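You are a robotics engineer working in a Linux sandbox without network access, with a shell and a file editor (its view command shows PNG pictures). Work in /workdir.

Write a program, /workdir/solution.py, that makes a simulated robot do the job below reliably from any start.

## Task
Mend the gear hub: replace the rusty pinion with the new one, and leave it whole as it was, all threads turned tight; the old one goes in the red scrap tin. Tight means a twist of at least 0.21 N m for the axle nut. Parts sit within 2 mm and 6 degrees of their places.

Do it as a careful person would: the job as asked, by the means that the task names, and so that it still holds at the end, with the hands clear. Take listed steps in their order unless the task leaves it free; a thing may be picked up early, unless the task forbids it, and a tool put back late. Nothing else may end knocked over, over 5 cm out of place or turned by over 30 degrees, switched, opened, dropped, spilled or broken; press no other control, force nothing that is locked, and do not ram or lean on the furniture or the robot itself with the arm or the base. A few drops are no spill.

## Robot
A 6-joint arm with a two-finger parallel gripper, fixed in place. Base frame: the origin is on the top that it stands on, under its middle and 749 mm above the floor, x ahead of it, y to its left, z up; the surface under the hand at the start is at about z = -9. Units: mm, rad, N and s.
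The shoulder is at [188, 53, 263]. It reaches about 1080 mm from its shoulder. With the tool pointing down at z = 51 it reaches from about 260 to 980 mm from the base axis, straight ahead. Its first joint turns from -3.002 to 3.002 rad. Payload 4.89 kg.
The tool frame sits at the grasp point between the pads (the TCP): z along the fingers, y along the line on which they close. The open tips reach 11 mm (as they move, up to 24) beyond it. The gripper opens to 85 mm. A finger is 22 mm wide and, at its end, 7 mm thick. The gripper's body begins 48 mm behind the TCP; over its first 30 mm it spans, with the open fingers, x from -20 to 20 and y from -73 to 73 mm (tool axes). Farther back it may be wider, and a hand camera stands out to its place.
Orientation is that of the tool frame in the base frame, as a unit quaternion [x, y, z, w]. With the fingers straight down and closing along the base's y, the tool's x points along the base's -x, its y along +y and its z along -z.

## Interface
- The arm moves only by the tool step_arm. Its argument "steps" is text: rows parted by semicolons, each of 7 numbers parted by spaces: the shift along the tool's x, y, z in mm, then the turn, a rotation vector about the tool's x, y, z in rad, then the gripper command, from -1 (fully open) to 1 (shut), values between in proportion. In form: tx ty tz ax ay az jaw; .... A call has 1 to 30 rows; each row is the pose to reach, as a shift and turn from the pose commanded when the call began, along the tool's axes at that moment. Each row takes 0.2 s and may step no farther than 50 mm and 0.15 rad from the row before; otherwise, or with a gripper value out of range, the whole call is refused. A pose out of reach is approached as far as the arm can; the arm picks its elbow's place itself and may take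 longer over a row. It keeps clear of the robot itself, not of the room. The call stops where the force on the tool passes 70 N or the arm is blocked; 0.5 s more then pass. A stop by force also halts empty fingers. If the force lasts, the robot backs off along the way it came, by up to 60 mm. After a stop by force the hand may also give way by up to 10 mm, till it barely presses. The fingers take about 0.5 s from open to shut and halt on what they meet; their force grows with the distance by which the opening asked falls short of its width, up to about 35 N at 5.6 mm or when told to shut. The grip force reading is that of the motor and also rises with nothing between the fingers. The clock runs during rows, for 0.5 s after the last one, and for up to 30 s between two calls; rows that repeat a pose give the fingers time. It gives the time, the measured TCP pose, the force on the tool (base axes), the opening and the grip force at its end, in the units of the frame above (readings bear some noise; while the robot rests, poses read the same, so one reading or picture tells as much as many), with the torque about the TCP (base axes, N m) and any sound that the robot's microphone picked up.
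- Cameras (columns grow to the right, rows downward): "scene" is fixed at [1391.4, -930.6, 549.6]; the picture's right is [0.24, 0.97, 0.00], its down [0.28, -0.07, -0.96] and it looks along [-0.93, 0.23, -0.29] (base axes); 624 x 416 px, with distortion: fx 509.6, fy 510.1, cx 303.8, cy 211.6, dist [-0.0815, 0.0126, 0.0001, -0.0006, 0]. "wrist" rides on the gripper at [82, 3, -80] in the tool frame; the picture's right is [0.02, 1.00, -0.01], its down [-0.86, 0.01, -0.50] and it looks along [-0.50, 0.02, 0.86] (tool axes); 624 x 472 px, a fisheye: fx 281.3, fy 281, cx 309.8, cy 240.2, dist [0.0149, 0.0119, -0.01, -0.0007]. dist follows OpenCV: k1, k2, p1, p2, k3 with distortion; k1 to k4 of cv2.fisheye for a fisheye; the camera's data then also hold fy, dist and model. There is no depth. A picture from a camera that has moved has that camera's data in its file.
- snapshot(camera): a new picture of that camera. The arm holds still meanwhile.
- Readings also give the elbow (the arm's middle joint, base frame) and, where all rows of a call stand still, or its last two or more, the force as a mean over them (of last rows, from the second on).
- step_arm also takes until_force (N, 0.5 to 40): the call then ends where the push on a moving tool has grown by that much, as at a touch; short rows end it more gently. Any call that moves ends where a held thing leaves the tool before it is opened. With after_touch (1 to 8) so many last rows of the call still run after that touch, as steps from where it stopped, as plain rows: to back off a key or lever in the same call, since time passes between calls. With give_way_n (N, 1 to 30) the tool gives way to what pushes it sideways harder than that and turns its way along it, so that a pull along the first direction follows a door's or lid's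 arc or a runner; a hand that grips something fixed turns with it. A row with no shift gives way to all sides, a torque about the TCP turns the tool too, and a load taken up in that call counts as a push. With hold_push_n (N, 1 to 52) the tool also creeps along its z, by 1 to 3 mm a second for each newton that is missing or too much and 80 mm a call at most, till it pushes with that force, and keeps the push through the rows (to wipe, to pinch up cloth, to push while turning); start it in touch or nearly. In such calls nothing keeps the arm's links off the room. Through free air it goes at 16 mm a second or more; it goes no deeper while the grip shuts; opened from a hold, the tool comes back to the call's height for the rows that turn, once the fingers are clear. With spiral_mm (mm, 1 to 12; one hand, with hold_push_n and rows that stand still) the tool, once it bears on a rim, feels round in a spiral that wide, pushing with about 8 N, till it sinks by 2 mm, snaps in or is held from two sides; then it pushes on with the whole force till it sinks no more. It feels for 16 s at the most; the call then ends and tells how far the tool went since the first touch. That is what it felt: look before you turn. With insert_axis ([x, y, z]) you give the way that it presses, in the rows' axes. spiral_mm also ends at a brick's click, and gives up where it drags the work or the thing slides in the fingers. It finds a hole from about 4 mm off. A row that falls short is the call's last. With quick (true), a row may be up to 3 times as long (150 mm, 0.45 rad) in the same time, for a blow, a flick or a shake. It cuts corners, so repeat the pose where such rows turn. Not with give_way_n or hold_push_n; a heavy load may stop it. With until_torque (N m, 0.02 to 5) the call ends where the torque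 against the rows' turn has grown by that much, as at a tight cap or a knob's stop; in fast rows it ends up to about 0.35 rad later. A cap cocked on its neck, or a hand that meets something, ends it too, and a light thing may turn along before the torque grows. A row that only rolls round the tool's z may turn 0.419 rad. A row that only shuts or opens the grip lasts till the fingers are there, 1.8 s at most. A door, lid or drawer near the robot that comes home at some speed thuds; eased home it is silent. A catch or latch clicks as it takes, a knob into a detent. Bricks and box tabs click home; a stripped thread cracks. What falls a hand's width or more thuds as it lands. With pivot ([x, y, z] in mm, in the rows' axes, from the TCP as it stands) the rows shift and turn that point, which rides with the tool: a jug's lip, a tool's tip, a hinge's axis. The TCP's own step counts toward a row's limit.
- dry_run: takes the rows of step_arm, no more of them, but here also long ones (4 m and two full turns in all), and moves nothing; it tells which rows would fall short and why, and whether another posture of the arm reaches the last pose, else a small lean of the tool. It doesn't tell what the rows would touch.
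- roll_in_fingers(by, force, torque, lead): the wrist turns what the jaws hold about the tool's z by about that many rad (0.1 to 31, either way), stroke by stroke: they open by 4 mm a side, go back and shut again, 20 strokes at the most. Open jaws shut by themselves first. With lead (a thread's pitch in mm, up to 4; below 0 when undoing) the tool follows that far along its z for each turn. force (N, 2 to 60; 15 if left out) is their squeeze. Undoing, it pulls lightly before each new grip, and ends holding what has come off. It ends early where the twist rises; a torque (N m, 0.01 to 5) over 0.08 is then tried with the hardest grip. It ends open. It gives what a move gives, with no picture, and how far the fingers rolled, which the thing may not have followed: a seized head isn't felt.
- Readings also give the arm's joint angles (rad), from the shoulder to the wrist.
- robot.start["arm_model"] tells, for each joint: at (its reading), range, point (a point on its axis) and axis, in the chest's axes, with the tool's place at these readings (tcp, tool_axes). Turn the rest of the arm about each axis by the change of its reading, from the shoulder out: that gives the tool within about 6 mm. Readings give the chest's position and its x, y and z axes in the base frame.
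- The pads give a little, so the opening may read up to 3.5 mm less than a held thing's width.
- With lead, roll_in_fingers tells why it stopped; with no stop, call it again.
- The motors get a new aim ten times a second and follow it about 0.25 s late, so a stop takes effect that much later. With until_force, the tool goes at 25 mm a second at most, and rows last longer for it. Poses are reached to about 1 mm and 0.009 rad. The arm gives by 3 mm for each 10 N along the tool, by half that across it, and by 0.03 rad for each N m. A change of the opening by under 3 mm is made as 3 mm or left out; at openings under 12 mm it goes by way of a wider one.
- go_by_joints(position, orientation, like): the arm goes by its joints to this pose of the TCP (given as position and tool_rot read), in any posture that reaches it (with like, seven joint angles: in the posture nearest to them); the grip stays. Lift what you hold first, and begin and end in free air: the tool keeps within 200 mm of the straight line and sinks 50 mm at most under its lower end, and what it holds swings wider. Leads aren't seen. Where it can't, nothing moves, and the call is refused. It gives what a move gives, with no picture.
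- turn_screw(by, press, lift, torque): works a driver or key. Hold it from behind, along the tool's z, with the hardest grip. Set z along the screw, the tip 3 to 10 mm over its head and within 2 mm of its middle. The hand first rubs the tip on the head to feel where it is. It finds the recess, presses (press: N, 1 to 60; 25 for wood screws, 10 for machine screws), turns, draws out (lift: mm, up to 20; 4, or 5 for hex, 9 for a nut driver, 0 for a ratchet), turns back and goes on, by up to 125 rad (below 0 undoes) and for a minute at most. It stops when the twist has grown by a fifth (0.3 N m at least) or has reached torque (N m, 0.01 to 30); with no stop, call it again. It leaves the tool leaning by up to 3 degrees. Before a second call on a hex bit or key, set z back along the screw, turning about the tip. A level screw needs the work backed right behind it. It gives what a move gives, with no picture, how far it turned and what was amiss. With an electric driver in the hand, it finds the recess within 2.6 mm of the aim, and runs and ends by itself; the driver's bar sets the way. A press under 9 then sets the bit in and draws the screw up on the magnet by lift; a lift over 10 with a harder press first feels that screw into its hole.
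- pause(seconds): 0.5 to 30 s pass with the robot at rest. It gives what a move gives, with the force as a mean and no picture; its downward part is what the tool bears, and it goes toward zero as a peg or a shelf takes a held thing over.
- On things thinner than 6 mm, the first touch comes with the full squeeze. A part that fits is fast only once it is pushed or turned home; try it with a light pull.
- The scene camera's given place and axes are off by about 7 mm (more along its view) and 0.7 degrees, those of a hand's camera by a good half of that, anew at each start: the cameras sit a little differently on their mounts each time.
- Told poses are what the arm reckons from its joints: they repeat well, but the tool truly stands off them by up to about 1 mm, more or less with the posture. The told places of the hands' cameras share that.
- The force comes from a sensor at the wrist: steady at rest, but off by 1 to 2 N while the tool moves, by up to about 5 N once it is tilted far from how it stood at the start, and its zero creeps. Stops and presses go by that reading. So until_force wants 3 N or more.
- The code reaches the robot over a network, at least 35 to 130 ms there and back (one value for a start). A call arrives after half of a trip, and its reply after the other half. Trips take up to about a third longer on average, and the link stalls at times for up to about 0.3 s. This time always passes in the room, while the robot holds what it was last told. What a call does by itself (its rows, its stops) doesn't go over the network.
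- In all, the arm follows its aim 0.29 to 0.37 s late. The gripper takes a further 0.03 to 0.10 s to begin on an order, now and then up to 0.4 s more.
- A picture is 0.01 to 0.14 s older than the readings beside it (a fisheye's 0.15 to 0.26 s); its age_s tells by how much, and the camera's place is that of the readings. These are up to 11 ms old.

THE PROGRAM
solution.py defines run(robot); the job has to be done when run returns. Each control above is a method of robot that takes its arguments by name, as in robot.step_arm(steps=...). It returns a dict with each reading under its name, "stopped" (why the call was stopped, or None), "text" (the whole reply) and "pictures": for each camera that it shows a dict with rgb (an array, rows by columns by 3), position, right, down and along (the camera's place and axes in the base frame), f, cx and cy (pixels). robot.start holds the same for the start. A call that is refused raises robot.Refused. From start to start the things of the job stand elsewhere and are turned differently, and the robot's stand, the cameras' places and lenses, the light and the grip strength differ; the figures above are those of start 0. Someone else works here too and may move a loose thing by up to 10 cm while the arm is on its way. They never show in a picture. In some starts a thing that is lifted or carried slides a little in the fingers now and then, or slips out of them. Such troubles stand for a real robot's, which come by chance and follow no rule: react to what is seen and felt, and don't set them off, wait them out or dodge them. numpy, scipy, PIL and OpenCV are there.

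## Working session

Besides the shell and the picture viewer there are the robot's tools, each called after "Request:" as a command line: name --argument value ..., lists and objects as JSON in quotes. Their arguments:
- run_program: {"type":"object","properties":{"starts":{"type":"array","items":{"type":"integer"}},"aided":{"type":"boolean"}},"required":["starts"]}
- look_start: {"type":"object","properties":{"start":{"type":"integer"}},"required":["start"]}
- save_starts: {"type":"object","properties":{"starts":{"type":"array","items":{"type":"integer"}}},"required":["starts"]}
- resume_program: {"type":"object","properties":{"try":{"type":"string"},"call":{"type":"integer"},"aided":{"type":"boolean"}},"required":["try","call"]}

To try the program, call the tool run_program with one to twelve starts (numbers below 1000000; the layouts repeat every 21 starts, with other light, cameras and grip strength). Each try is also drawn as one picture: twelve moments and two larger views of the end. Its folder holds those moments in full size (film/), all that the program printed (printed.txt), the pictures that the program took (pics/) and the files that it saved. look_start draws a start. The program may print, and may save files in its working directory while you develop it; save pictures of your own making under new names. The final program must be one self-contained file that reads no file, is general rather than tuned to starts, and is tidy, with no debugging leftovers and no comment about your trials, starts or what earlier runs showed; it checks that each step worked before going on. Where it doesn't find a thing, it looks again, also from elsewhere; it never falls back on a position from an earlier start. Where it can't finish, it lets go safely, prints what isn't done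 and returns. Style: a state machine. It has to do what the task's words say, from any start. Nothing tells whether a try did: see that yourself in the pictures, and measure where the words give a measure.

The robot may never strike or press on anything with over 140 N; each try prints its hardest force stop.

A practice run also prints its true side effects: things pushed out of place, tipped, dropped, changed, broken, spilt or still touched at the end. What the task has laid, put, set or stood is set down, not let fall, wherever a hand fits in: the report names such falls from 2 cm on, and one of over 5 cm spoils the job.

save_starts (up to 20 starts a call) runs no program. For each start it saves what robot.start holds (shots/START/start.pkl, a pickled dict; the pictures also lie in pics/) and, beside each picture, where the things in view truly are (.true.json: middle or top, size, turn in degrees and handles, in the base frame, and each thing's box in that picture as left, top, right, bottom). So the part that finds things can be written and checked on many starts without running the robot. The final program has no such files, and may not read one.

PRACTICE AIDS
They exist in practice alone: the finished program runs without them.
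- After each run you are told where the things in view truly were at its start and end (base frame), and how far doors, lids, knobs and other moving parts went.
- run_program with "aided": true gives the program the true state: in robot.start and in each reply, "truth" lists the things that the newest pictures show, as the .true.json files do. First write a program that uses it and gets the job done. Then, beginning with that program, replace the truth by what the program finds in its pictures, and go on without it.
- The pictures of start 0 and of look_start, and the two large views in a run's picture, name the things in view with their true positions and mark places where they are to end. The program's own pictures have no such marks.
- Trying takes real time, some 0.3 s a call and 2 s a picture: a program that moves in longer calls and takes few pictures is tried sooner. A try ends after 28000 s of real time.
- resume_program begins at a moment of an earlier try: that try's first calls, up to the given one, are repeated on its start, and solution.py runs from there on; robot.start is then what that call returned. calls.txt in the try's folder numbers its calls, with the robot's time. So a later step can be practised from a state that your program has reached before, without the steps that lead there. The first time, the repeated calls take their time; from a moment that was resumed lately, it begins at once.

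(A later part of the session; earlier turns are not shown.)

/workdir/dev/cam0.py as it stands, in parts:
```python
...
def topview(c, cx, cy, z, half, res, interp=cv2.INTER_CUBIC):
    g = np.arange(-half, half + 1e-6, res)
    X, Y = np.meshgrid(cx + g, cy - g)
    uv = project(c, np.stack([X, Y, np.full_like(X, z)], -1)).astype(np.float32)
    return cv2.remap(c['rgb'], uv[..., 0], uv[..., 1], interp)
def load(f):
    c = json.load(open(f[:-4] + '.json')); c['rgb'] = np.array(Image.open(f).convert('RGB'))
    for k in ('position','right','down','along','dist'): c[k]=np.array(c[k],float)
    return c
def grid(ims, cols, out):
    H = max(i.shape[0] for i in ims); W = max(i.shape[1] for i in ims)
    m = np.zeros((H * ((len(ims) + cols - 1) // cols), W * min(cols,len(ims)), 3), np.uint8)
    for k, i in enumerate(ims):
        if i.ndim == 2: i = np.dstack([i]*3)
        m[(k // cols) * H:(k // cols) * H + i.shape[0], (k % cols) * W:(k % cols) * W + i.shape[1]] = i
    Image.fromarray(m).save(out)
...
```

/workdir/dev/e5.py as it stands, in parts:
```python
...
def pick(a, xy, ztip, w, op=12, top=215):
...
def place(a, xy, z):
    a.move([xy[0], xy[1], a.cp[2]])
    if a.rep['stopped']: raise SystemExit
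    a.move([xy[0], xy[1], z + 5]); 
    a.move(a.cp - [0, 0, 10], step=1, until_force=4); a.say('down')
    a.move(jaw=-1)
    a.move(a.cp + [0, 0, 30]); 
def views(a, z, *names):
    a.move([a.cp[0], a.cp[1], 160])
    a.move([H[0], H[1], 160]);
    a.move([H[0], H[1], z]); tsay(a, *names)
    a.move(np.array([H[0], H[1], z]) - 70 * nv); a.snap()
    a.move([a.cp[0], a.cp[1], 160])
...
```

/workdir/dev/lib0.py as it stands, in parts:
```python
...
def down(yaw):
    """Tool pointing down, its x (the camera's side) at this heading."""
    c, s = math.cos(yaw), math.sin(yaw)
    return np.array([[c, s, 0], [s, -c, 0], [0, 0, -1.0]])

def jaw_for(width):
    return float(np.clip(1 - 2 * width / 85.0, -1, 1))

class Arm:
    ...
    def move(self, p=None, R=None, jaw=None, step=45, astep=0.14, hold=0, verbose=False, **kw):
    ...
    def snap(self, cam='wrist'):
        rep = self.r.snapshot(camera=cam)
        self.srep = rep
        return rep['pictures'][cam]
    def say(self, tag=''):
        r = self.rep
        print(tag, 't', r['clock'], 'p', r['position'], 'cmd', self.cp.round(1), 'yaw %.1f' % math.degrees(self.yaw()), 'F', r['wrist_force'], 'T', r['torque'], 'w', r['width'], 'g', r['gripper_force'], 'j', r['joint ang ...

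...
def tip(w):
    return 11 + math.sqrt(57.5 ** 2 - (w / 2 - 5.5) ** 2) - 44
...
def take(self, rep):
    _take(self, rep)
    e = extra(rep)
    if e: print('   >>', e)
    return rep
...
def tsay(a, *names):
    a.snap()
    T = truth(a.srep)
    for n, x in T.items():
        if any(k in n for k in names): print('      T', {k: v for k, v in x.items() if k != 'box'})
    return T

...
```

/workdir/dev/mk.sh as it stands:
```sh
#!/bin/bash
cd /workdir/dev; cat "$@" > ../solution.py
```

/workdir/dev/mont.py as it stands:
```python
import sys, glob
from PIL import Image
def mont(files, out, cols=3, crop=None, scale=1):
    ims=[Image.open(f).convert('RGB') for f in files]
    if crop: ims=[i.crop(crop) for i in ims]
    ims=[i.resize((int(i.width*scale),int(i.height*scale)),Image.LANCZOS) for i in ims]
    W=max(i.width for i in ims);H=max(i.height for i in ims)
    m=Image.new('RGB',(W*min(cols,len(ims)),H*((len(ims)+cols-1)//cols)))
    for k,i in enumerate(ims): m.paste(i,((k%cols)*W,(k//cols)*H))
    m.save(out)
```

```bash
cd /workdir/runs/; d=$(ls -d * | tail -1); cat $d/printed.txt | cut -c1-200 | head -20; tail -2 $d/calls.txt; ls $d/pics/*.png
```

```text
at t 86.5 p [430.3, -279.0, 122.4] cmd [ 430.8 -278.8  122.7] yaw 161.0 F [1.4, 0.4, 0.6] T [-0.07, 0.2, 0.01] w 42.0 g 0.1 j -0.939 -0.607 None
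grip t 87.7 p [430.4, -278.8, 122.6] cmd [ 430.8 -278.8  122.7] yaw 161.0 F [1.7, 0.8, 0.4] T [0.01, 0.23, 0.02] w 28.8 g 43.9 j -0.939 -0.607 None
lift t 89.5 p [430.3, -278.7, 129.0] cmd [ 430.8 -278.8  128.7] yaw 161.0 F [1.6, 0.3, -0.4] T [-0.05, 0.23, -0.01] w 28.8 g 44.4 j -0.939 -0.607 None
lift t 91.2 p [430.2, -278.2, 152.7] cmd [ 430.8 -278.8  152.7] yaw 161.0 F [1.2, -0.2, -1.1] T [0.02, 0.16, -0.01] w 28.8 g 43.4 j -0.939 -0.607 None
up t 92.2 p [430.2, -278.6, 170.2] cmd [ 430.8 -278.8  170. ] yaw 161.0 F [1.0, -0.3, -1.3] T [0.03, 0.13, -0.02] w 28.8 g 43.9 j -0.939 -0.606 None
   >> stopped in row 8: the force on the tool changed by as much as was asked; the commanded pose now lies on the row's line, as far along as the tool got
down t 97.9 p [329.2, -100.0, 15.7] cmd [ 329.2 -100.    15.7] yaw 161.0 F [1.3, 0.4, -0.3] T [-0.07, 0.17, 0.01] w 28.8 g 43.8 j -0.841 -0.508 stopped in row 8: the force on the tool changed by as mu
      T {'name': 'axle nut', 'centre': [330.0, -100.0, -2.0], 'size': [30.0, 29.0, 12.0], 'yaw': -53.0, 'tilt': 0, 'foot_top_z': [-8.0, 4.0]}
at t 106.5 p [431.3, -278.6, 93.5] cmd [ 430.8 -278.8   94.4] yaw 161.0 F [1.8, 0.5, 1.7] T [-0.08, 0.25, 0.01] w 82.4 g 0.0 j -0.935 -0.606 None
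grip t 108.3 p [431.3, -278.6, 93.6] cmd [ 430.8 -278.8   94.4] yaw 161.0 F [1.5, 0.9, 1.3] T [-0.14, 0.2, 0.0] w 70.0 g 43.7 j -0.935 -0.604 None
lift t 110.1 p [431.4, -278.4, 99.7] cmd [ 430.8 -278.8  100.4] yaw 161.0 F [0.9, 0.0, -1.0] T [-0.02, 0.12, -0.01] w 70.0 g 44.1 j -0.935 -0.604 None
lift t 111.9 p [431.7, -278.7, 124.2] cmd [ 430.8 -278.8  124.4] yaw 161.0 F [0.7, 0.1, -0.4] T [-0.01, 0.1, -0.01] w 70.0 g 44.1 j -0.935 -0.604 None
up t 113.3 p [431.6, -278.5, 169.4] cmd [ 430.8 -278.8  170. ] yaw 161.0 F [0.6, 0.5, -0.7] T [-0.08, 0.08, -0.02] w 70.0 g 43.7 j -0.935 -0.604 None
      T {'name': 'sprocket carrier', 'centre': [431.0, -279.0, 80.0], 'size': [44.0, 44.0, 26.0], 'yaw': 161.0, 'tilt': 0, 'foot_top_z': [67.0, 93.0]}
      T {'name': 'sprocket', 'centre': [431.0, -278.0, 163.0], 'size': [70.0, 70.0, 11.0], 'yaw': 161.0, 'tilt': 0, 'foot_top_z': [157.0, 169.0]}
   >> stopped in row 4: the force on the tool changed by as much as was asked; the commanded pose now lies on the row's line, as far along as the tool got
down t 118.4 p [330.1, -449.8, 8.2] cmd [ 330.1 -449.8    8.2] yaw 161.0 F [0.5, -0.3, 0.5] T [0.01, 0.05, 0.03] w 70.0 g 43.5 j -1.288 -0.956 stopped in row 4: the force on the tool changed by as muc
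      T {'name': 'sprocket carrier', 'centre': [431.0, -279.0, 80.0], 'size': [44.0, 44.0, 26.0], 'yaw': 161.0, 'tilt': 0, 'foot_top_z': [67.0, 93.0]}
      T {'name': 'sprocket', 'centre': [330.0, -450.0, -3.0], 'size': [70.0, 70.0, 11.0], 'yaw': 161.0, 'tilt': 0, 'foot_top_z': [-8.0, 3.0]}
      T {'name': 'sprocket carrier', 'centre': [431.0, -279.0, 80.0], 'size': [44.0, 44.0, 26.0], 'yaw': 161.0, 'tilt': 0, 'foot_top_z': [67.0, 93.0]}
89 152.8 s snapshot
90 154.0 s step_arm
007_start10/pics/059_wrist.png
007_start10/pics/070_wrist.png
007_start10/pics/071_scene.png
007_start10/pics/078_wrist.png
007_start10/pics/082_wrist.png
007_start10/pics/085_wrist.png
007_start10/pics/095_wrist.png
007_start10/pics/096_scene.png
007_start10/pics/103_wrist.png
007_start10/pics/107_wrist.png
007_start10/pics/109_wrist.png
```

```bash
cd /workdir/dev; python3 -c "
from mont import *
d='../runs/007_start10/pics/'
from PIL import Image
L=[('070',(190,180,430,400)),('078',(190,140,430,360)),('082',(190,140,430,360)),('085',(190,20,430,240)),('095',(190,180,430,400)),('103',(190,140,430,360)),('107',(190,140,430,360)),('109',(190,20,430,240))]
m=Image.new('RGB',(480*4,440*2))
for k,(f,c) in enumerate(L): m.paste(Image.open(d+f+'_wrist.png').crop(c).resize((480,440),Image.LANCZOS),((k%4)*480,(k//4)*440))
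m.save('/tmp/a.png')
"
```

```text
(no output)
```

View /tmp/a.png

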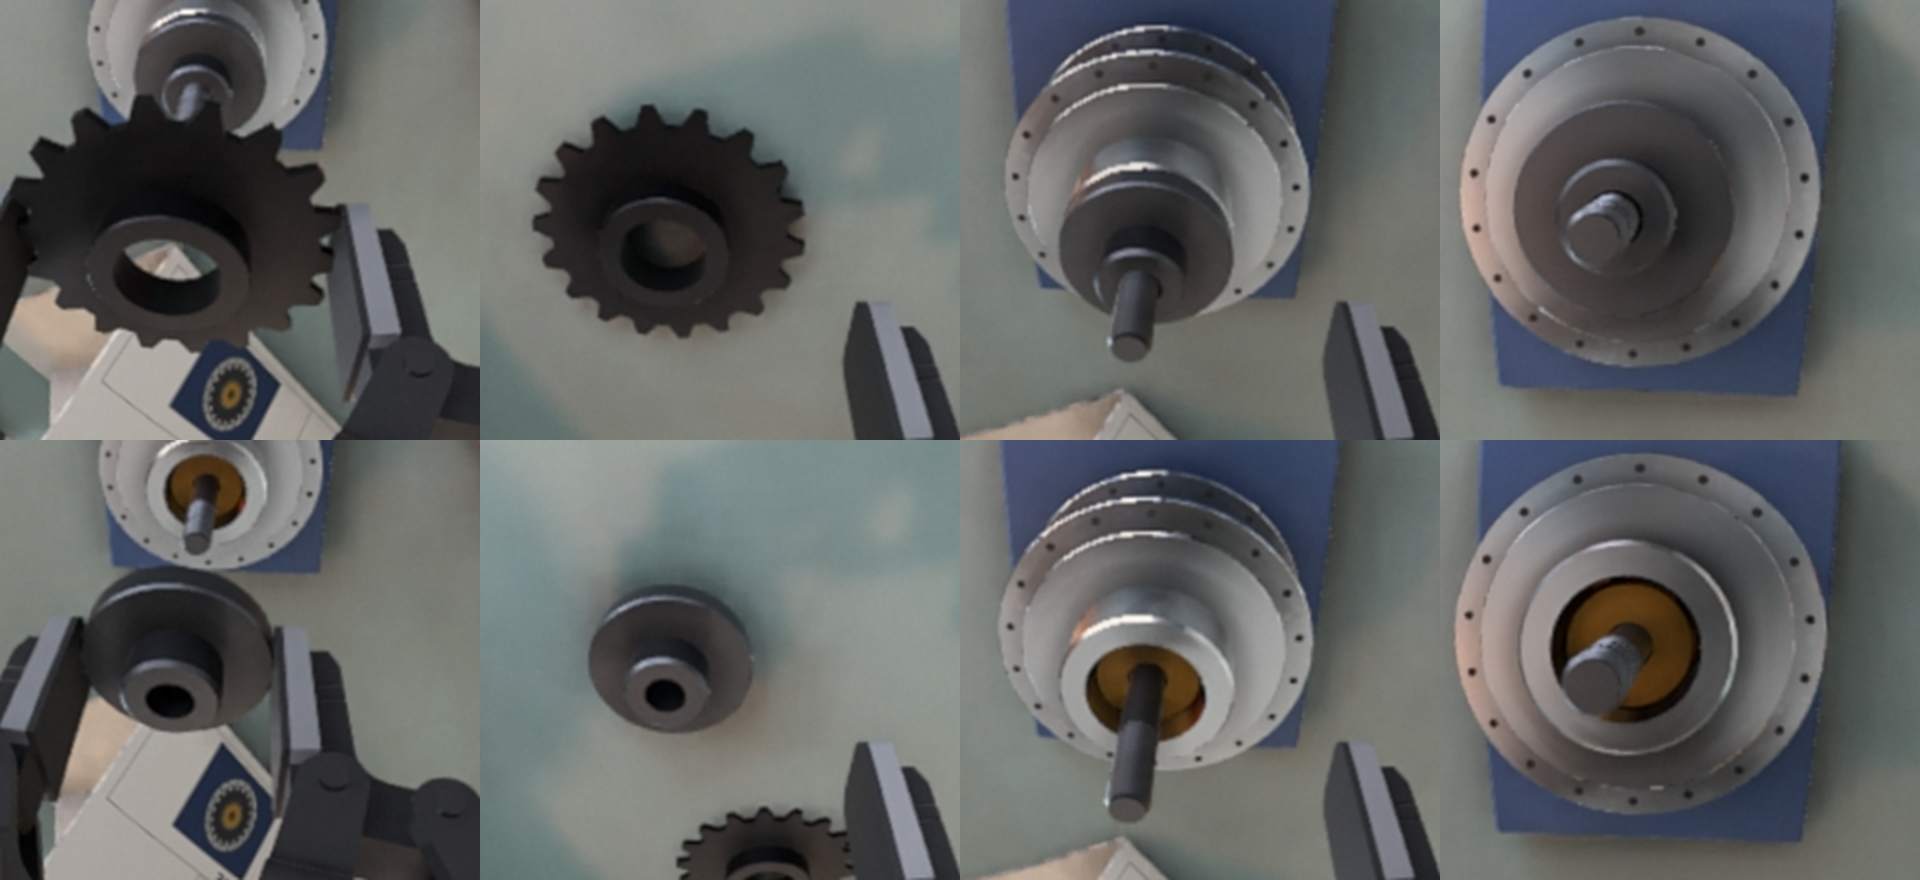

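```bash
cd /workdir/dev; sed '/^def run/,$d' e5.py > h1.py; cat > e6.py <<'EOF'
def run(robot):
  try:
    a = Arm(robot)
    z = pick(a, H, 62, 44, top=195); tsay(a, 'shell', 'ring'); a.snap('scene')
    place(a, (430, -470), z - 22 + TZ); tsay(a, 'shell')
    views(a, 110, 'ring', 'pinion')
    z = pick(a, H, 56, 24, top=185); tsay(a, 'ring', 'pinion'); a.snap('scene')
    place(a, (110, -450), z - 29 + TZ); tsay(a, 'ring')
    views(a, 85, 'pinion', 'holder')
    a.move(np.array([H[0], H[1], 160]) - 82 * nv)
    a.move(np.array([H[0], H[1], 70]) - 82 * nv); tsay(a, '')
    a.move([a.cp[0], a.cp[1], 160])
  except SystemExit:
    tsay(a, '')
EOF
./mk.sh lib0.py h1.py e6.py
```

```text
(no output)
```

Request:
resume_program --try "007_start10" --call 90 --aided true

```text
start 10: the program ran to its end; ended at 212 s after 48 calls; force stops 0; side effects: none; picture: runs/008_start10/film.png
truly, at the start (base frame, mm): hub holder middle [431.0, -279.0, 52.0], turned 161.0 degrees; new pinion middle [225.0, -264.0, 4.0], turned 91.0 degrees; hub shell middle [431.0, -279.0, 48.0], turned 161.0 degrees; sprocket middle [431.0, -279.0, 88.0], turned 161.0 degrees; axle nut middle [431.0, -279.0, 99.0], turned 161.0 degrees; hub scrap top [470.0, -100.0, -5.0], turned -161.0 degrees; green spares dish middle [236.0, -249.0, -2.0], turned 162.0 degrees; red scrap tin middle [470.0, -100.0, 6.0], turned -161.0 degrees
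truly, at the end (base frame, mm): hub holder middle [431.0, -279.0, 52.0], turned 161.0 degrees; pinion middle [412.0, -283.0, 37.0], turned 161.0 degrees; pinion middle [444.0, -294.0, 37.0], turned 161.0 degrees; new pinion middle [225.0, -264.0, 4.0], turned 91.0 degrees; gear ring middle [110.0, -450.0, 10.0], turned 161.0 degrees; hub shell middle [430.0, -470.0, 18.0], turned 161.0 degrees; sprocket carrier middle [220.0, -450.0, 5.0], turned 161.0 degrees; sprocket middle [330.0, -449.0, -3.0], turned 161.0 degrees; axle nut middle [331.0, -445.0, 9.0], turned -55.0 degrees; rusty pinion middle [437.0, -260.0, 37.0], turned 161.0 degrees; hub scrap top [470.0, -100.0, -5.0], turned -161.0 degrees; red scrap tin middle [470.0, -100.0, 6.0], turned -161.0 degrees; leaflet middle [796.0, -402.0, 124.0], turned -168.0 degrees; green spares dish middle [236.0, -249.0, -2.0], turned 162.0 degrees; orange half middle [539.0, -702.0, 174.0], turned -121.0 degrees; orange dish middle [542.0, -738.0, 159.0], turned -86.0 degrees
0.0, 112.0, 121.0], 'yaw': 161.0, 'tilt': 0, 'foot_top_z': [-8.0, 113.0]}
      T {'name': 'pinion', 'centre': [444.0, -294.0, 37.0], 'size': [19.0, 19.0, 16.0], 'yaw': 161.0, 'tilt': 0, 'foot_top_z': [29.0, 45.0]}
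      T {'name': 'new pinion', 'centre': [225.0, -264.0, 4.0], 'size': [19.0, 19.0, 16.0], 'yaw': 91.0, 'tilt': 0, 'foot_top_z': [-4.0, 12.0]}
      T {'name': 'rusty pinion', 'centre': [437.0, -260.0, 37.0], 'size': [19.0, 19.0, 16.0], 'yaw': 161.0, 'tilt': 0, 'foot_top_z': [29.0, 45.0]}
      T {'name': 'hub holder', 'centre': [431.0, -279.0, 52.0], 'size': [150.0, 112.0, 121.0], 'yaw': 161.0, 'tilt': 0, 'foot_top_z': [-8.0, 113.0]}
      T {'name': 'pinion', 'centre': [444.0, -294.0, 37.0], 'size': [19.0, 19.0, 16.0], 'yaw': 161.0, 'tilt': 0, 'foot_top_z': [29.0, 45.0]}
      T {'name': 'new pinion', 'centre': [225.0, -264.0, 4.0], 'size': [19.0, 19.0, 16.0], 'yaw': 91.0, 'tilt': 0, 'foot_top_z': [-4.0, 12.0]}
      T {'name': 'gear ring', 'centre': [110.0, -450.0, 10.0], 'size': [67.0, 67.0, 37.0], 'yaw': 161.0, 'tilt': 0, 'foot_top_z': [-8.0, 29.0]}
      T {'name': 'hub shell', 'centre': [430.0, -470.0, 18.0], 'size': [90.0, 90.0, 52.0], 'yaw': 161.0, 'tilt': 0, 'foot_top_z': [-8.0, 44.0]}
      T {'name': 'sprocket', 'centre': [330.0, -449.0, -3.0], 'size': [70.0, 70.0, 11.0], 'yaw': 161.0, 'tilt': 0, 'foot_top_z': [-8.0, 3.0]}
      T {'name': 'axle nut', 'centre': [331.0, -445.0, 9.0], 'size': [30.0, 29.0, 12.0], 'yaw': -55.0, 'tilt': 0, 'foot_top_z': [3.0, 15.0]}
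      T {'name': 'rusty pinion', 'centre': [437.0, -260.0, 37.0], 'size': [19.0, 19.0, 16.0], 'yaw': 161.0, 'tilt': 0, 'foot_top_z': [29.0, 45.0]}
      T {'name': 'hub scrap', 'top': [470.0, -100.0, -5.0], 'size': [91.0, 91.0], 'yaw': -161.0}
      T {'name': 'red scrap tin', 'centre': [470.0, -100.0, 6.0], 'size': [97.0, 97.0, 29.0], 'yaw': -161.0, 'tilt': 0, 'foot_top_z': [-8.0, 21.0]}
      T {'name': 'green spares dish', 'centre': [236.0, -249.0, -2.0], 'size': [95.0, 95.0, 12.0], 'yaw': 162.0, 'tilt': 0, 'foot_top_z': [-8.0, 4.0]}
      T {'name': 'leaflet', 'centre': [796.0, -402.0, 124.0], 'size': [418.0, 192.0, 264.0], 'yaw': -168.0, 'tilt': 0, 'foot_top_z': [-8.0, 256.0]}
      T {'name': 'orange half', 'centre': [539.0, -702.0, 174.0], 'size': [70.0, 70.0, 38.0], 'yaw': -121.0, 'tilt': 0, 'foot_top_z': [155.0, 194.0]}
      T {'name': 'orange dish', 'centre': [542.0, -738.0, 159.0], 'size': [165.0, 93.0, 15.0], 'yaw': -86.0, 'tilt': 0, 'foot_top_z': [152.0, 166.0]}
```

```bash
cd /workdir/runs/; d=$(ls -d * | tail -1); cat $d/printed.txt | cut -c1-200 | head -30; tail -2 $d/calls.txt; ls $d/pics/*.png
```

```text
at t 158.6 p [430.7, -278.7, 84.4] cmd [ 430.8 -278.8   84.1] yaw 161.0 F [0.7, 0.6, 0.8] T [-0.11, 0.1, 0.02] w 56.4 g 0.1 j -0.937 -0.606 None
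grip t 160.4 p [430.7, -278.6, 84.5] cmd [ 430.8 -278.8   84.1] yaw 161.0 F [0.3, -0.2, 0.7] T [-0.05, 0.09, 0.02] w 44.8 g 43.9 j -0.937 -0.606 None
lift t 162.0 p [430.5, -278.4, 89.3] cmd [ 430.8 -278.8   90.1] yaw 161.0 F [1.1, -1.0, -2.0] T [0.13, 0.15, -0.01] w 44.8 g 43.6 j -0.937 -0.606 None
lift t 163.8 p [430.4, -278.4, 114.7] cmd [ 430.8 -278.8  114.1] yaw 161.0 F [1.3, -0.2, -2.4] T [0.02, 0.19, -0.01] w 44.8 g 43.8 j -0.937 -0.606 None
up t 165.5 p [430.7, -278.4, 195.3] cmd [ 430.8 -278.8  195. ] yaw 161.0 F [1.5, 0.0, -1.5] T [-0.01, 0.21, -0.01] w 44.8 g 44.0 j -0.937 -0.606 None
      T {'name': 'gear ring', 'centre': [431.0, -279.0, 48.0], 'size': [67.0, 67.0, 37.0], 'yaw': 161.0, 'tilt': 0, 'foot_top_z': [29.0, 67.0]}
      T {'name': 'hub shell', 'centre': [431.0, -278.0, 159.0], 'size': [90.0, 90.0, 52.0], 'yaw': 161.0, 'tilt': 0, 'foot_top_z': [133.0, 185.0]}
   >> stopped in row 8: the force on the tool changed by as much as was asked; the commanded pose now lies on the row's line, as far along as the tool got
down t 171.4 p [429.5, -469.9, 54.5] cmd [ 429.5 -469.9   54.5] yaw 161.0 F [1.2, -0.8, -1.6] T [0.11, 0.17, 0.02] w 44.8 g 43.6 j -1.129 -0.799 stopped in row 8: the force on the tool changed by as m
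      T {'name': 'hub shell', 'centre': [430.0, -470.0, 18.0], 'size': [90.0, 90.0, 52.0], 'yaw': 161.0, 'tilt': 0, 'foot_top_z': [-8.0, 44.0]}
      T {'name': 'new pinion', 'centre': [225.0, -264.0, 4.0], 'size': [19.0, 19.0, 16.0], 'yaw': 91.0, 'tilt': 0, 'foot_top_z': [-4.0, 12.0]}
      T {'name': 'gear ring', 'centre': [431.0, -279.0, 48.0], 'size': [67.0, 67.0, 37.0], 'yaw': 161.0, 'tilt': 0, 'foot_top_z': [29.0, 67.0]}
at t 185.2 p [430.9, -278.5, 79.9] cmd [ 430.8 -278.8   80.1] yaw 161.1 F [1.0, 0.6, 0.4] T [-0.1, 0.14, 0.01] w 36.4 g 0.1 j -0.939 -0.607 None
grip t 186.4 p [430.9, -278.7, 80.0] cmd [ 430.8 -278.8   80.1] yaw 161.1 F [0.6, 0.0, 0.2] T [-0.06, 0.11, 0.02] w 28.8 g 43.5 j -0.937 -0.607 None
lift t 188.0 p [430.5, -278.2, 85.4] cmd [ 430.8 -278.8   86.1] yaw 161.1 F [0.1, -0.4, -1.3] T [0.04, 0.01, -0.01] w 28.8 g 43.7 j -0.939 -0.607 None
lift t 189.8 p [430.7, -278.2, 109.6] cmd [ 430.8 -278.8  110.1] yaw 161.1 F [1.2, -0.1, -1.9] T [-0.03, 0.17, -0.01] w 28.8 g 43.5 j -0.937 -0.607 None
up t 191.3 p [430.7, -278.5, 184.4] cmd [ 430.8 -278.8  185. ] yaw 161.1 F [0.6, 0.0, -1.4] T [-0.01, 0.08, -0.01] w 28.8 g 43.6 j -0.937 -0.607 None
      T {'name': 'pinion', 'centre': [412.0, -283.0, 37.0], 'size': [19.0, 19.0, 16.0], 'yaw': 161.0, 'tilt': 0, 'foot_top_z': [29.0, 45.0]}
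      T {'name': 'new pinion', 'centre': [225.0, -264.0, 4.0], 'size': [19.0, 19.0, 16.0], 'yaw': 91.0, 'tilt': 0, 'foot_top_z': [-4.0, 12.0]}
      T {'name': 'gear ring', 'centre': [431.0, -278.0, 153.0], 'size': [67.0, 67.0, 37.0], 'yaw': 161.0, 'tilt': 0, 'foot_top_z': [134.0, 172.0]}
      T {'name': 'rusty pinion', 'centre': [437.0, -260.0, 37.0], 'size': [19.0, 19.0, 16.0], 'yaw': 161.0, 'tilt': 0, 'foot_top_z': [29.0, 45.0]}
   >> stopped in row 8: the force on the tool changed by as much as was asked; the commanded pose now lies on the row's line, as far along as the tool got
down t 198.1 p [110.1, -450.0, 42.3] cmd [ 110.1 -450.    42.3] yaw 161.1 F [0.4, 0.1, 1.0] T [0.0, 0.07, 0.02] w 28.8 g 43.7 j -1.761 -1.431 stopped in row 8: the force on the tool changed by as much
      T {'name': 'gear ring', 'centre': [110.0, -450.0, 10.0], 'size': [67.0, 67.0, 37.0], 'yaw': 161.0, 'tilt': 0, 'foot_top_z': [-8.0, 29.0]}
      T {'name': 'hub holder', 'centre': [431.0, -279.0, 52.0], 'size': [150.0, 112.0, 121.0], 'yaw': 161.0, 'tilt': 0, 'foot_top_z': [-8.0, 113.0]}
      T {'name': 'pinion', 'centre': [444.0, -294.0, 37.0], 'size': [19.0, 19.0, 16.0], 'yaw': 161.0, 'tilt': 0, 'foot_top_z': [29.0, 45.0]}
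      T {'name': 'new pinion', 'centre': [225.0, -264.0, 4.0], 'size': [19.0, 19.0, 16.0], 'yaw': 91.0, 'tilt': 0, 'foot_top_z': [-4.0, 12.0]}
      T {'name': 'rusty pinion', 'centre': [437.0, -260.0, 37.0], 'size': [19.0, 19.0, 16.0], 'yaw': 161.0, 'tilt': 0, 'foot_top_z': [29.0, 45.0]}
      T {'name': 'hub holder', 'centre': [431.0, -279.0, 52.0], 'size': [150.0, 112.0, 121.0], 'yaw': 161.0, 'tilt': 0, 'foot_top_z': [-8.0, 113.0]}
      T {'name': 'pinion', 'centre': [444.0, -294.0, 37.0], 'size': [19.0, 19.0, 16.0], 'yaw': 161.0, 'tilt': 0, 'foot_top_z': [29.0, 45.0]}
137 210.8 s snapshot
138 212.2 s step_arm
008_start10/pics/123_wrist.png
008_start10/pics/124_scene.png
008_start10/pics/130_wrist.png
008_start10/pics/135_wrist.png
008_start10/pics/137_wrist.png
008_start10/pics/147_wrist.png
008_start10/pics/148_scene.png
008_start10/pics/154_wrist.png
008_start10/pics/159_wrist.png
008_start10/pics/161_wrist.png
008_start10/pics/165_wrist.png
```

```bash
cd /workdir/dev; python3 -c "
from PIL import Image
d='../runs/008_start10/pics/'
L=[('123',(190,140,430,360)),('135',(190,140,430,360)),('137',(190,20,430,240)),('147',(190,140,430,360)),('154',(190,140,430,360)),('159',(190,160,430,380)),('161',(190,20,430,240)),('165',(190,0,430,220))]
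m=Image.new('RGB',(480*4,440*2))
for k,(f,c) in enumerate(L): m.paste(Image.open(d+f+'_wrist.png').crop(c).resize((480,440),Image.LANCZOS),((k%4)*480,(k//4)*440))
m.save('/tmp/a.png')
from cam0 import *
c=load(d+'165_wrist.png'); print(c['position'])
grid([topview(c,431,-279,45,45,0.125), np.array(Image.open(d+'124_scene.png').convert('RGB'))],2,'/tmp/b.png')
"
```

```text
[ 431.7 -273.4  147.9]
```

View /tmp/a.png

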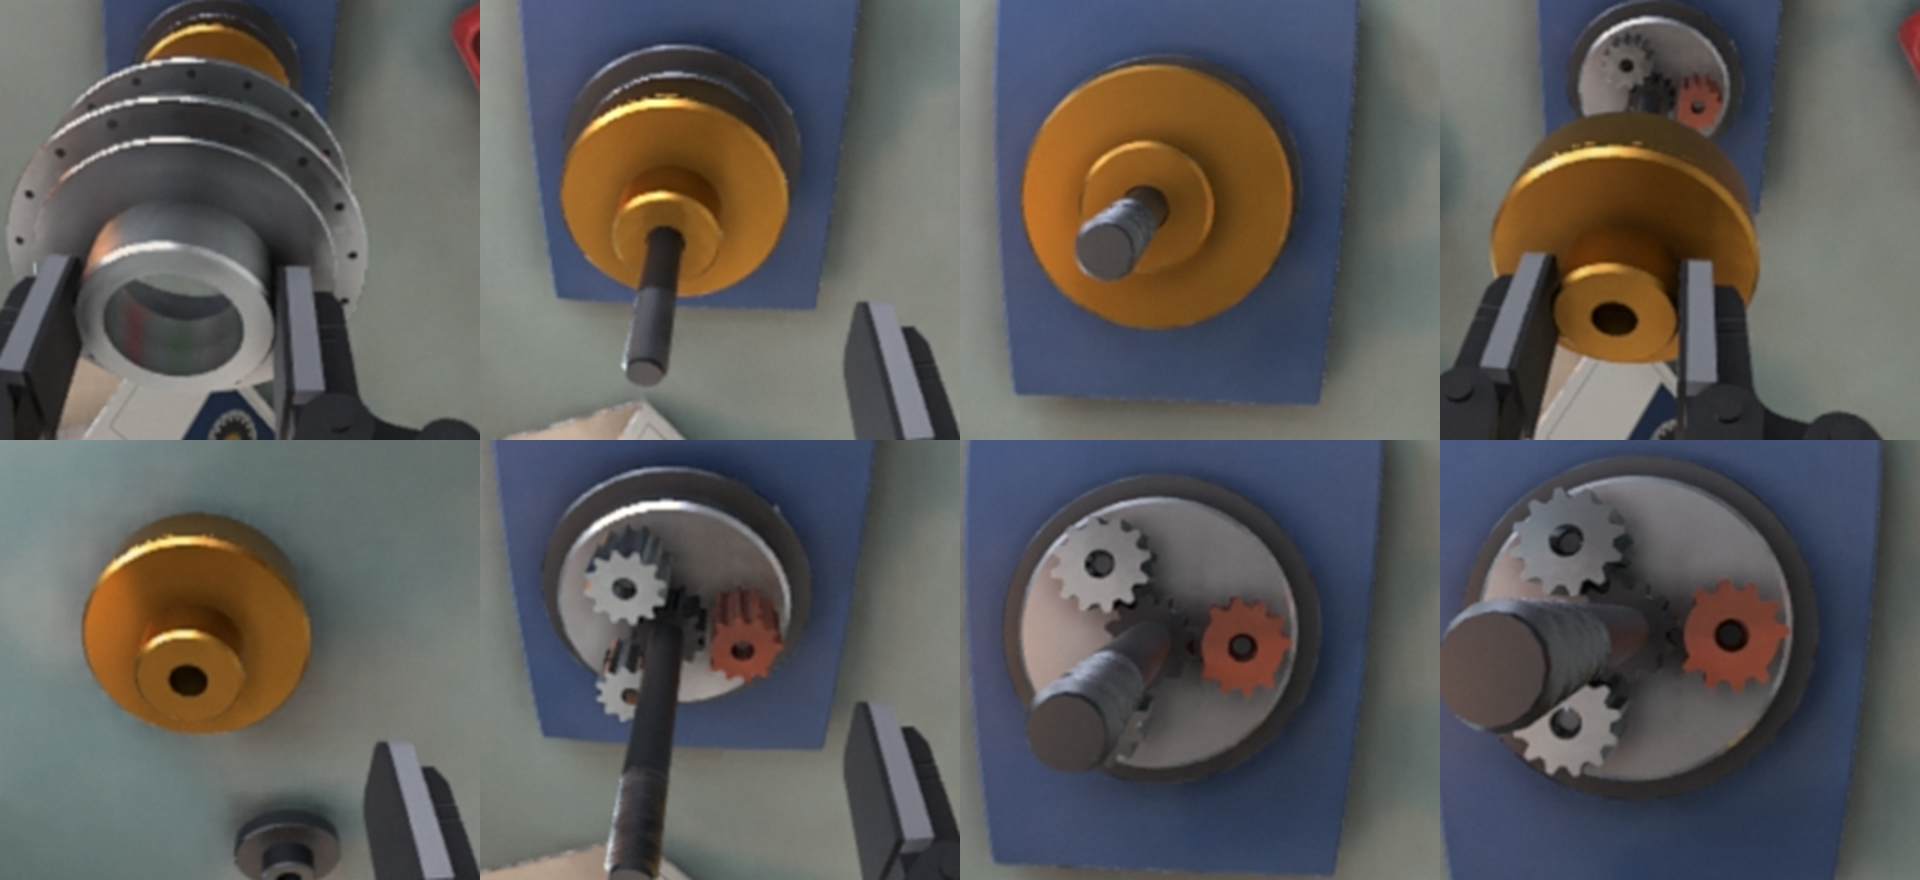

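View /tmp/b.png

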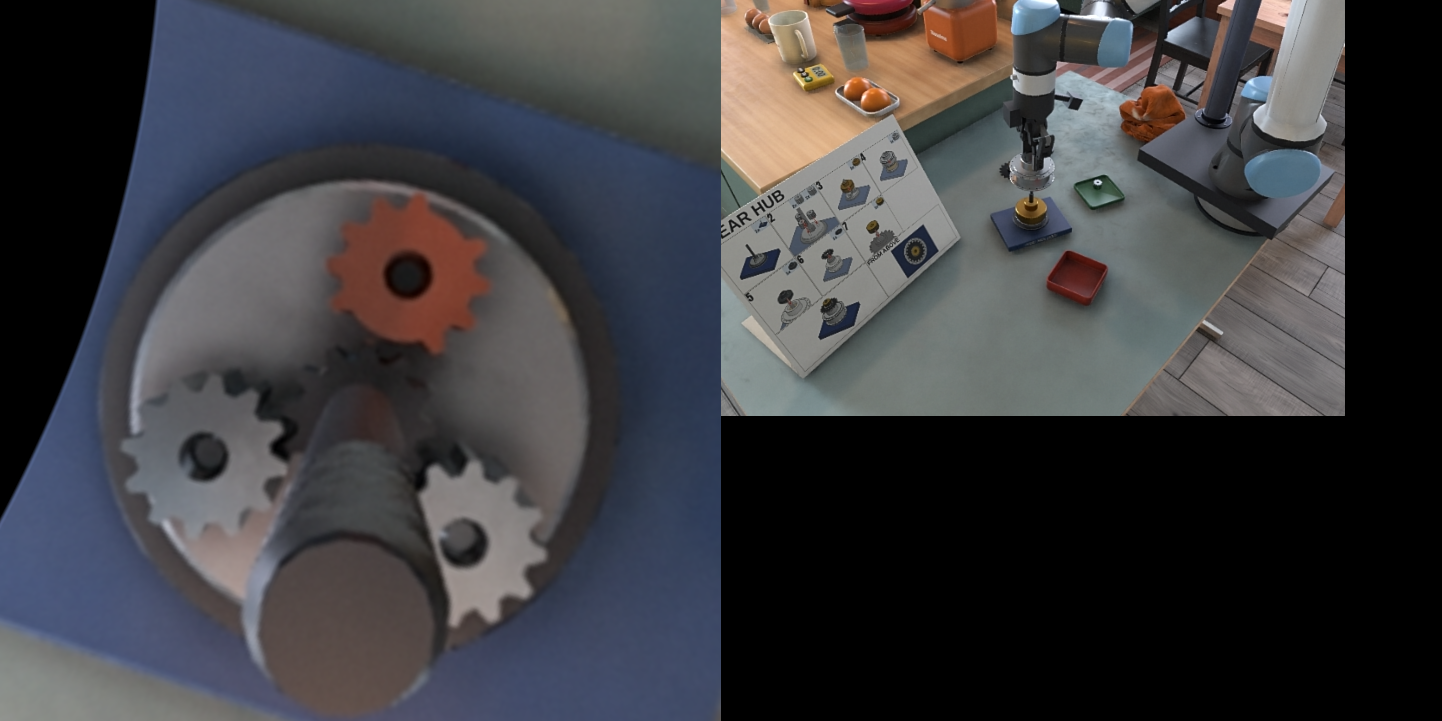

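```bash
cd /workdir/dev; sed -i "s/, r\['stopped'\])/, (r['stopped'] or '')[:16])/; s/if e: print('   >>', e)/if e and 'as much as was asked' not in e: print('   >>', e)/" lib0.py; cat >> h1.py <<'EOF'
def exact(a, p, R=None):
    p = np.array(p, float)
    a.move(p, R)
    e = p - a.p
    a.move(a.cp + e * [1, 1, 0]); print('   exact', e.round(1), (p - a.p).round(1))
def lean(yaw, t): return down(yaw) @ Rot.from_rotvec([0, -t, 0]).as_matrix()
EOF
cat > e7.py <<'EOF'
def run(robot):
  try:
    a = Arm(robot)
    az = math.radians(71); u = np.array([math.cos(az), math.sin(az), 0]); v = np.array([-u[1], u[0], 0])
    R = lean(az, math.radians(11))
    G = np.array([430.6, -279.0, 0]) + 19.8 * u + [0, 0, 34.5]
    P = G - R[:, 2] * tip(19)
    a.move(P + [0, 0, 100], R, jaw=jaw_for(29))
    exact(a, P + [0, 0, 16]); a.snap()
    a.move(a.cp - [0, 0, 16], step=2, until_force=4); a.say('at')
    a.move(jaw=1); a.say('grip'); tsay(a, 'rusty')
    P0 = a.cp.copy()
    a.move(a.cp + [0, 0, 18], step=3, until_force=25); a.say('lift'); tsay(a, 'rusty')
    if a.rep['stopped']: raise SystemExit
    for off in (0 * u, 0.8 * u, 1.6 * u, 0.8 * v, 1.6 * v, -0.8 * v, -0.8 * u):
        a.move(P0 + off + [0, 0, 18]); 
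        a.move(a.cp - [0, 0, 12], step=1, until_force=5); a.say('try %s' % off.round(1))
        a.move(P0 + off + [0, 0, 18]); 
    a.move(P0 + 2 * v + u + [0, 0, 17]); 
    a.move(hold=4, hold_push_n=8, spiral_mm=4, insert_axis=list(R.T @ [0, 0, -1.0])); a.say('spiral'); tsay(a, 'rusty', 'holder')
    print({k: v for k, v in a.rep.items() if k not in ('truth', 'text')})
    a.move(a.cp + [0, 0, 18], step=3, until_force=25)
    a.move(a.cp + [0, 0, 10] + 25 * u); a.snap()
    a.move([470, -100, a.cp[2]]); a.say()
    a.move([470, -100, -5 + 5.5 + 24 + 5]); a.say()
    a.move(a.cp - [0, 0, 10], step=1, until_force=4); a.say('down')
    a.move(jaw=jaw_for(35)); a.move(a.cp + [0, 0, 60]); tsay(a, 'rusty')
    a.move(P + 15 * u + [0, 0, 30]); a.snap()
  except SystemExit:
    tsay(a, '')
EOF
./mk.sh lib0.py h1.py e7.py
```

```text
(no output)
```

Request:
resume_program --try "008_start10" --call 138 --aided true

```text
start 10: the program ran to its end; ended at 276 s after 44 calls; force stops 0; side effects: none; picture: runs/009_start10/film.png
truly, at the start (base frame, mm): hub holder middle [431.0, -279.0, 52.0], turned 161.0 degrees; new pinion middle [225.0, -264.0, 4.0], turned 91.0 degrees; hub shell middle [431.0, -279.0, 48.0], turned 161.0 degrees; sprocket middle [431.0, -279.0, 88.0], turned 161.0 degrees; axle nut middle [431.0, -279.0, 99.0], turned 161.0 degrees; hub scrap top [470.0, -100.0, -5.0], turned -161.0 degrees; green spares dish middle [236.0, -249.0, -2.0], turned 162.0 degrees; red scrap tin middle [470.0, -100.0, 6.0], turned -161.0 degrees
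truly, at the end (base frame, mm): hub holder middle [431.0, -279.0, 52.0], turned 161.0 degrees; pinion middle [412.0, -283.0, 37.0], turned 161.0 degrees; pinion middle [444.0, -294.0, 37.0], turned 161.0 degrees; new pinion middle [225.0, -264.0, 4.0], turned 91.0 degrees; hub shell middle [430.0, -470.0, 18.0], turned 161.0 degrees; sprocket middle [330.0, -449.0, -3.0], turned 161.0 degrees; axle nut middle [331.0, -445.0, 9.0], turned -55.0 degrees; rusty pinion middle [468.0, -104.0, 3.0], turned 161.0 degrees; hub scrap top [470.0, -100.0, -5.0], turned -161.0 degrees; red scrap tin middle [470.0, -100.0, 6.0], turned -161.0 degrees; green spares dish middle [236.0, -249.0, -2.0], turned 162.0 degrees; leaflet middle [796.0, -402.0, 124.0], turned -168.0 degrees
yaw 71.0 F [0.9, 0.6, 1.3] T [-0.08, 0.1, 0.0] w 19.6 g 43.9 j -0.801 1.093 stopped in row 1
try [ 0.8 -0.3 -0. ] t 252.7 p [439.0, -256.7, 64.4] cmd [ 439.3 -257.1   64.4] yaw 71.0 F [1.6, 0.2, 0.6] T [-0.01, 0.22, -0.01] w 19.6 g 44.3 j -0.799 1.096 
try [-0.3 -0.8 -0. ] t 257.2 p [438.4, -257.2, 69.4] cmd [ 438.4 -257.2   69.4] yaw 71.0 F [1.8, 0.6, 0.7] T [0.02, 0.17, -0.01] w 19.6 g 43.6 j -0.801 1.094 stopped in row 1
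   >> the tool went since the first touch: [2.1, -0.8, -12.2] | stopped in row 5: it sank and bears again, or is held from two sides; the commanded pose is now the measured one
spiral t 264.0 p [438.6, -256.5, 58.7] cmd [ 438.6 -256.5   58.7] yaw 71.0 F [0.7, 0.2, 0.6] T [0.02, 0.09, -0.01] w 19.6 g 44.2 j -0.799 1.094 stopped in row 5
      T {'name': 'hub holder', 'centre': [431.0, -279.0, 52.0], 'size': [150.0, 112.0, 121.0], 'yaw': 161.0, 'tilt': 0, 'foot_top_z': [-8.0, 113.0]}
      T {'name': 'rusty pinion', 'centre': [437.0, -260.0, 37.0], 'size': [19.0, 19.0, 16.0], 'yaw': 161.0, 'tilt': 0, 'foot_top_z': [29.0, 45.0]}
{'stopped': 'stopped in row 5: it sank and bears again, or is held from two sides; the commanded pose is now the measured one', 'clock': 264.0, 'position': [438.6, -256.5, 58.7], 'tool_rot': [0.81, 0.578, -0.078, 0.058], 'wrist_force': [0.7, 0.2, 0.6], 'mean force': [1.45, 0.69, 5.08], 'torque': [0.02, 0.09, -0.01], 'width': 19.6, 'gripper_force': 44.2, 'joint angles': [-0.799, 0.429, 0.0, 2.321, 2.843, 1.742, 1.094], 'elbow': [187.8, -121.9, 649.1], "joints allow a turn about the tool's z of": [1.92, -4.014], 'the tool went since the first touch': [2.1, -0.8, -12.2], 'chest position': [-0.2, -0.0, 263.1], 'chest axes': [[1.0, 0.0, 0.0], [0.0, 1.0, 0.0], [0.0, 0.0, 1.0]], 'stops so far': '1, the hardest at 93 N', 'stopped in row 5': 'it sank and bears again, or is held from two sides; the commanded pose is now the measured one', 'pictures': {}}
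 t 268.6 p [470.0, -99.8, 87.0] cmd [ 470.  -100.    86.7] yaw 71.0 F [1.2, -0.2, -0.6] T [0.02, 0.15, -0.03] w 19.6 g 44.1 j -0.449 1.452 
 t 269.8 p [469.5, -99.7, 29.4] cmd [ 470.  -100.    29.5] yaw 71.0 F [1.6, -0.3, 0.2] T [0.06, 0.21, -0.03] w 19.6 g 43.7 j -0.449 1.45 
down t 271.8 p [470.1, -100.2, 24.9] cmd [ 470.1 -100.2   24.9] yaw 71.0 F [0.8, -0.4, 1.1] T [0.07, 0.09, 0.0] w 19.6 g 43.4 j -0.449 1.45 stopped in row 7
      T {'name': 'rusty pinion', 'centre': [468.0, -104.0, 3.0], 'size': [19.0, 19.0, 16.0], 'yaw': 161.0, 'tilt': 0, 'foot_top_z': [-5.0, 11.0]}
```

```bash
cd /workdir/runs/; d=$(ls -d * | tail -1); cat $d/printed.txt | cut -c1-250 | head -18; tail -2 $d/calls.txt; ls $d/pics/*.png
```

```text
   exact [-0.  -1.  -0.1] [ 0.1  0.5 -0.2]
at t 220.0 p [438.8, -256.4, 58.8] cmd [ 438.5 -256.9   58.4] yaw 71.0 F [0.7, -0.3, 0.6] T [0.06, 0.1, -0.01] w 28.8 g 0.1 j -0.799 1.096 
grip t 221.2 p [438.8, -256.4, 58.8] cmd [ 438.5 -256.9   58.4] yaw 71.0 F [0.8, -0.3, 0.8] T [0.06, 0.14, -0.01] w 19.6 g 43.6 j -0.799 1.096 
      T {'name': 'rusty pinion', 'centre': [437.0, -260.0, 37.0], 'size': [19.0, 19.0, 16.0], 'yaw': 161.0, 'tilt': 0, 'foot_top_z': [29.0, 45.0]}
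lift t 223.5 p [438.4, -256.4, 76.6] cmd [ 438.5 -256.9   76.4] yaw 71.0 F [1.7, -0.3, -0.1] T [0.04, 0.24, -0.04] w 19.6 g 43.7 j -0.799 1.096 
      T {'name': 'rusty pinion', 'centre': [437.0, -260.0, 55.0], 'size': [19.0, 19.0, 16.0], 'yaw': 161.0, 'tilt': 0, 'foot_top_z': [47.0, 63.0]}
try [0. 0. 0.] t 228.0 p [438.5, -256.4, 64.5] cmd [ 438.5 -256.9   64.4] yaw 71.0 F [2.3, 0.1, 0.5] T [0.01, 0.29, -0.03] w 19.6 g 43.9 j -0.799 1.094 
try [0.3 0.8 0. ] t 233.3 p [439.2, -256.0, 64.8] cmd [ 438.8 -256.1   64.4] yaw 71.0 F [1.4, 0.4, 0.4] T [-0.04, 0.17, -0.02] w 19.6 g 43.3 j -0.798 1.096 
try [0.5 1.5 0. ] t 238.2 p [439.4, -255.8, 69.3] cmd [ 439.4 -255.8   69.3] yaw 71.0 F [0.8, -0.7, 0.2] T [-0.05, 0.11, 0.0] w 19.6 g 43.1 j -0.796 1.098 stopped in row 1
try [-0.8  0.3  0. ] t 242.9 p [438.7, -256.4, 69.0] cmd [ 438.7 -256.4   69. ] yaw 71.0 F [4.1, -1.8, -0.7] T [-0.08, 0.13, -0.01] w 19.6 g 44.1 j -0.799 1.094 stopped in row 1
try [-1.5  0.5  0. ] t 247.6 p [436.4, -255.6, 71.0] cmd [ 436.4 -255.6   71. ] yaw 71.0 F [0.9, 0.6, 1.3] T [-0.08, 0.1, 0.0] w 19.6 g 43.9 j -0.801 1.093 stopped in row 1
try [ 0.8 -0.3 -0. ] t 252.7 p [439.0, -256.7, 64.4] cmd [ 439.3 -257.1   64.4] yaw 71.0 F [1.6, 0.2, 0.6] T [-0.01, 0.22, -0.01] w 19.6 g 44.3 j -0.799 1.096 
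try [-0.3 -0.8 -0. ] t 257.2 p [438.4, -257.2, 69.4] cmd [ 438.4 -257.2   69.4] yaw 71.0 F [1.8, 0.6, 0.7] T [0.02, 0.17, -0.01] w 19.6 g 43.6 j -0.801 1.094 stopped in row 1
   >> the tool went since the first touch: [2.1, -0.8, -12.2] | stopped in row 5: it sank and bears again, or is held from two sides; the commanded pose is now the measured one
spiral t 264.0 p [438.6, -256.5, 58.7] cmd [ 438.6 -256.5   58.7] yaw 71.0 F [0.7, 0.2, 0.6] T [0.02, 0.09, -0.01] w 19.6 g 44.2 j -0.799 1.094 stopped in row 5
      T {'name': 'hub holder', 'centre': [431.0, -279.0, 52.0], 'size': [150.0, 112.0, 121.0], 'yaw': 161.0, 'tilt': 0, 'foot_top_z': [-8.0, 113.0]}
      T {'name': 'rusty pinion', 'centre': [437.0, -260.0, 37.0], 'size': [19.0, 19.0, 16.0], 'yaw': 161.0, 'tilt': 0, 'foot_top_z': [29.0, 45.0]}
{'stopped': 'stopped in row 5: it sank and bears again, or is held from two sides; the commanded pose is now the measured one', 'clock': 264.0, 'position': [438.6, -256.5, 58.7], 'tool_rot': [0.81, 0.578, -0.078, 0.058], 'wrist_force': [0.7, 0.2, 0.6
181 275.9 s step_arm
182 276.0 s snapshot
009_start10/pics/173_wrist.png
009_start10/pics/176_wrist.png
009_start10/pics/178_wrist.png
009_start10/pics/205_wrist.png
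009_start10/pics/209_wrist.png
009_start10/pics/215_wrist.png
009_start10/pics/217_wrist.png
```

```bash
cd /workdir/dev; cat > e8.py <<'EOF'
def seat(a, z, zfirst, off, name):
    a.move([H[0] + off[0], H[1] + off[1], a.cp[2]])
    if a.rep['stopped']: raise SystemExit
    a.move([a.cp[0], a.cp[1], zfirst + 4]); a.snap()
    for k in range(4):
        a.move([a.cp[0], a.cp[1], z - 4], step=2, until_force=5); a.say('down %.1f' % (a.p[2] - z))
        if a.p[2] < z + 1.2: break
        a.move(hold=2, hold_push_n=8, spiral_mm=4); a.say('spiral %.1f' % (a.p[2] - z))
        if a.p[2] < z + 1.2: break
    tsay(a, name, 'holder')
def run(robot):
  try:
    a = Arm(robot)
    az = math.radians(71); u = np.array([math.cos(az), math.sin(az), 0]); v = np.array([-u[1], u[0], 0])
    R = lean(az, math.radians(11))
    G = np.array([430.6, -279.0, 0]) + 19.8 * u + [0, 0, 34.5]
    P = G - R[:, 2] * tip(19)
    a.move(a.cp + [0, 0, 80])
    R2 = lean(math.radians(1), math.radians(11)); P2 = np.array([225, -264, 1.5]) - R2[:, 2] * tip(19)
    a.move([P2[0], P2[1], a.cp[2]], R2, jaw=jaw_for(40)); a.move(P2 + [0, 0, 30]); a.snap()
    exact(a, P2 + [0, 0, 16]); a.move(a.cp - [0, 0, 16], step=2, until_force=4); a.move(jaw=1); a.say('grip')
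    a.move([a.cp[0], a.cp[1], 160]); tsay(a, 'new')
    if a.rep['stopped']: raise SystemExit
    a.move([P[0], P[1], 160], R); a.move(P + [0, 0, 16]); tsay(a, 'new')
    a.move(hold=2, hold_push_n=8, spiral_mm=4, insert_axis=list(R.T @ [0, 0, -1.0])); a.say('spiral'); tsay(a, 'new', 'holder')
    a.move(jaw=jaw_for(29)); a.move([a.cp[0], a.cp[1], 160])
    z = pick(a, (110, -450), 56 - 37, 28, top=185); seat(a, z + 37, z + 121, (1.2, 1), 'ring')
    a.move(jaw=jaw_for(50)); a.move([a.cp[0], a.cp[1], 160])
    z = pick(a, (430, -470), 62 - 30, 44, top=195); seat(a, z + 30, z + 121 - 30, (-1.5, 1), 'shell')
    a.move(jaw=jaw_for(60)); a.move([a.cp[0], a.cp[1], 160])
    z = pick(a, (220, -450), 76 - 75, 44, top=185); seat(a, z + 75, z + 121, (-1, -1.5), 'carrier')
    a.move(jaw=jaw_for(60)); a.move([a.cp[0], a.cp[1], 160])
    z = pick(a, (331, -445), 5, 30, top=60); place(a, (220, -450), z - 11)
    z = pick(a, (330, -449), -8 + 4.5, 32, top=170); seat(a, z + 90, z + 121, (1.5, -1), 'sprocket')
    a.move(jaw=jaw_for(60)); a.move([a.cp[0], a.cp[1], 160])
    T = tsay(a, 'nut')
    z = pick(a, T['axle nut']['centre'], -8 + 2.5, 30, top=170); seat(a, z + 106.5, z + 121, (0.5, 1), 'nut')
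  except SystemExit:
    tsay(a, '')
EOF
./mk.sh lib0.py h1.py e8.py
```

```text
(no output)
```

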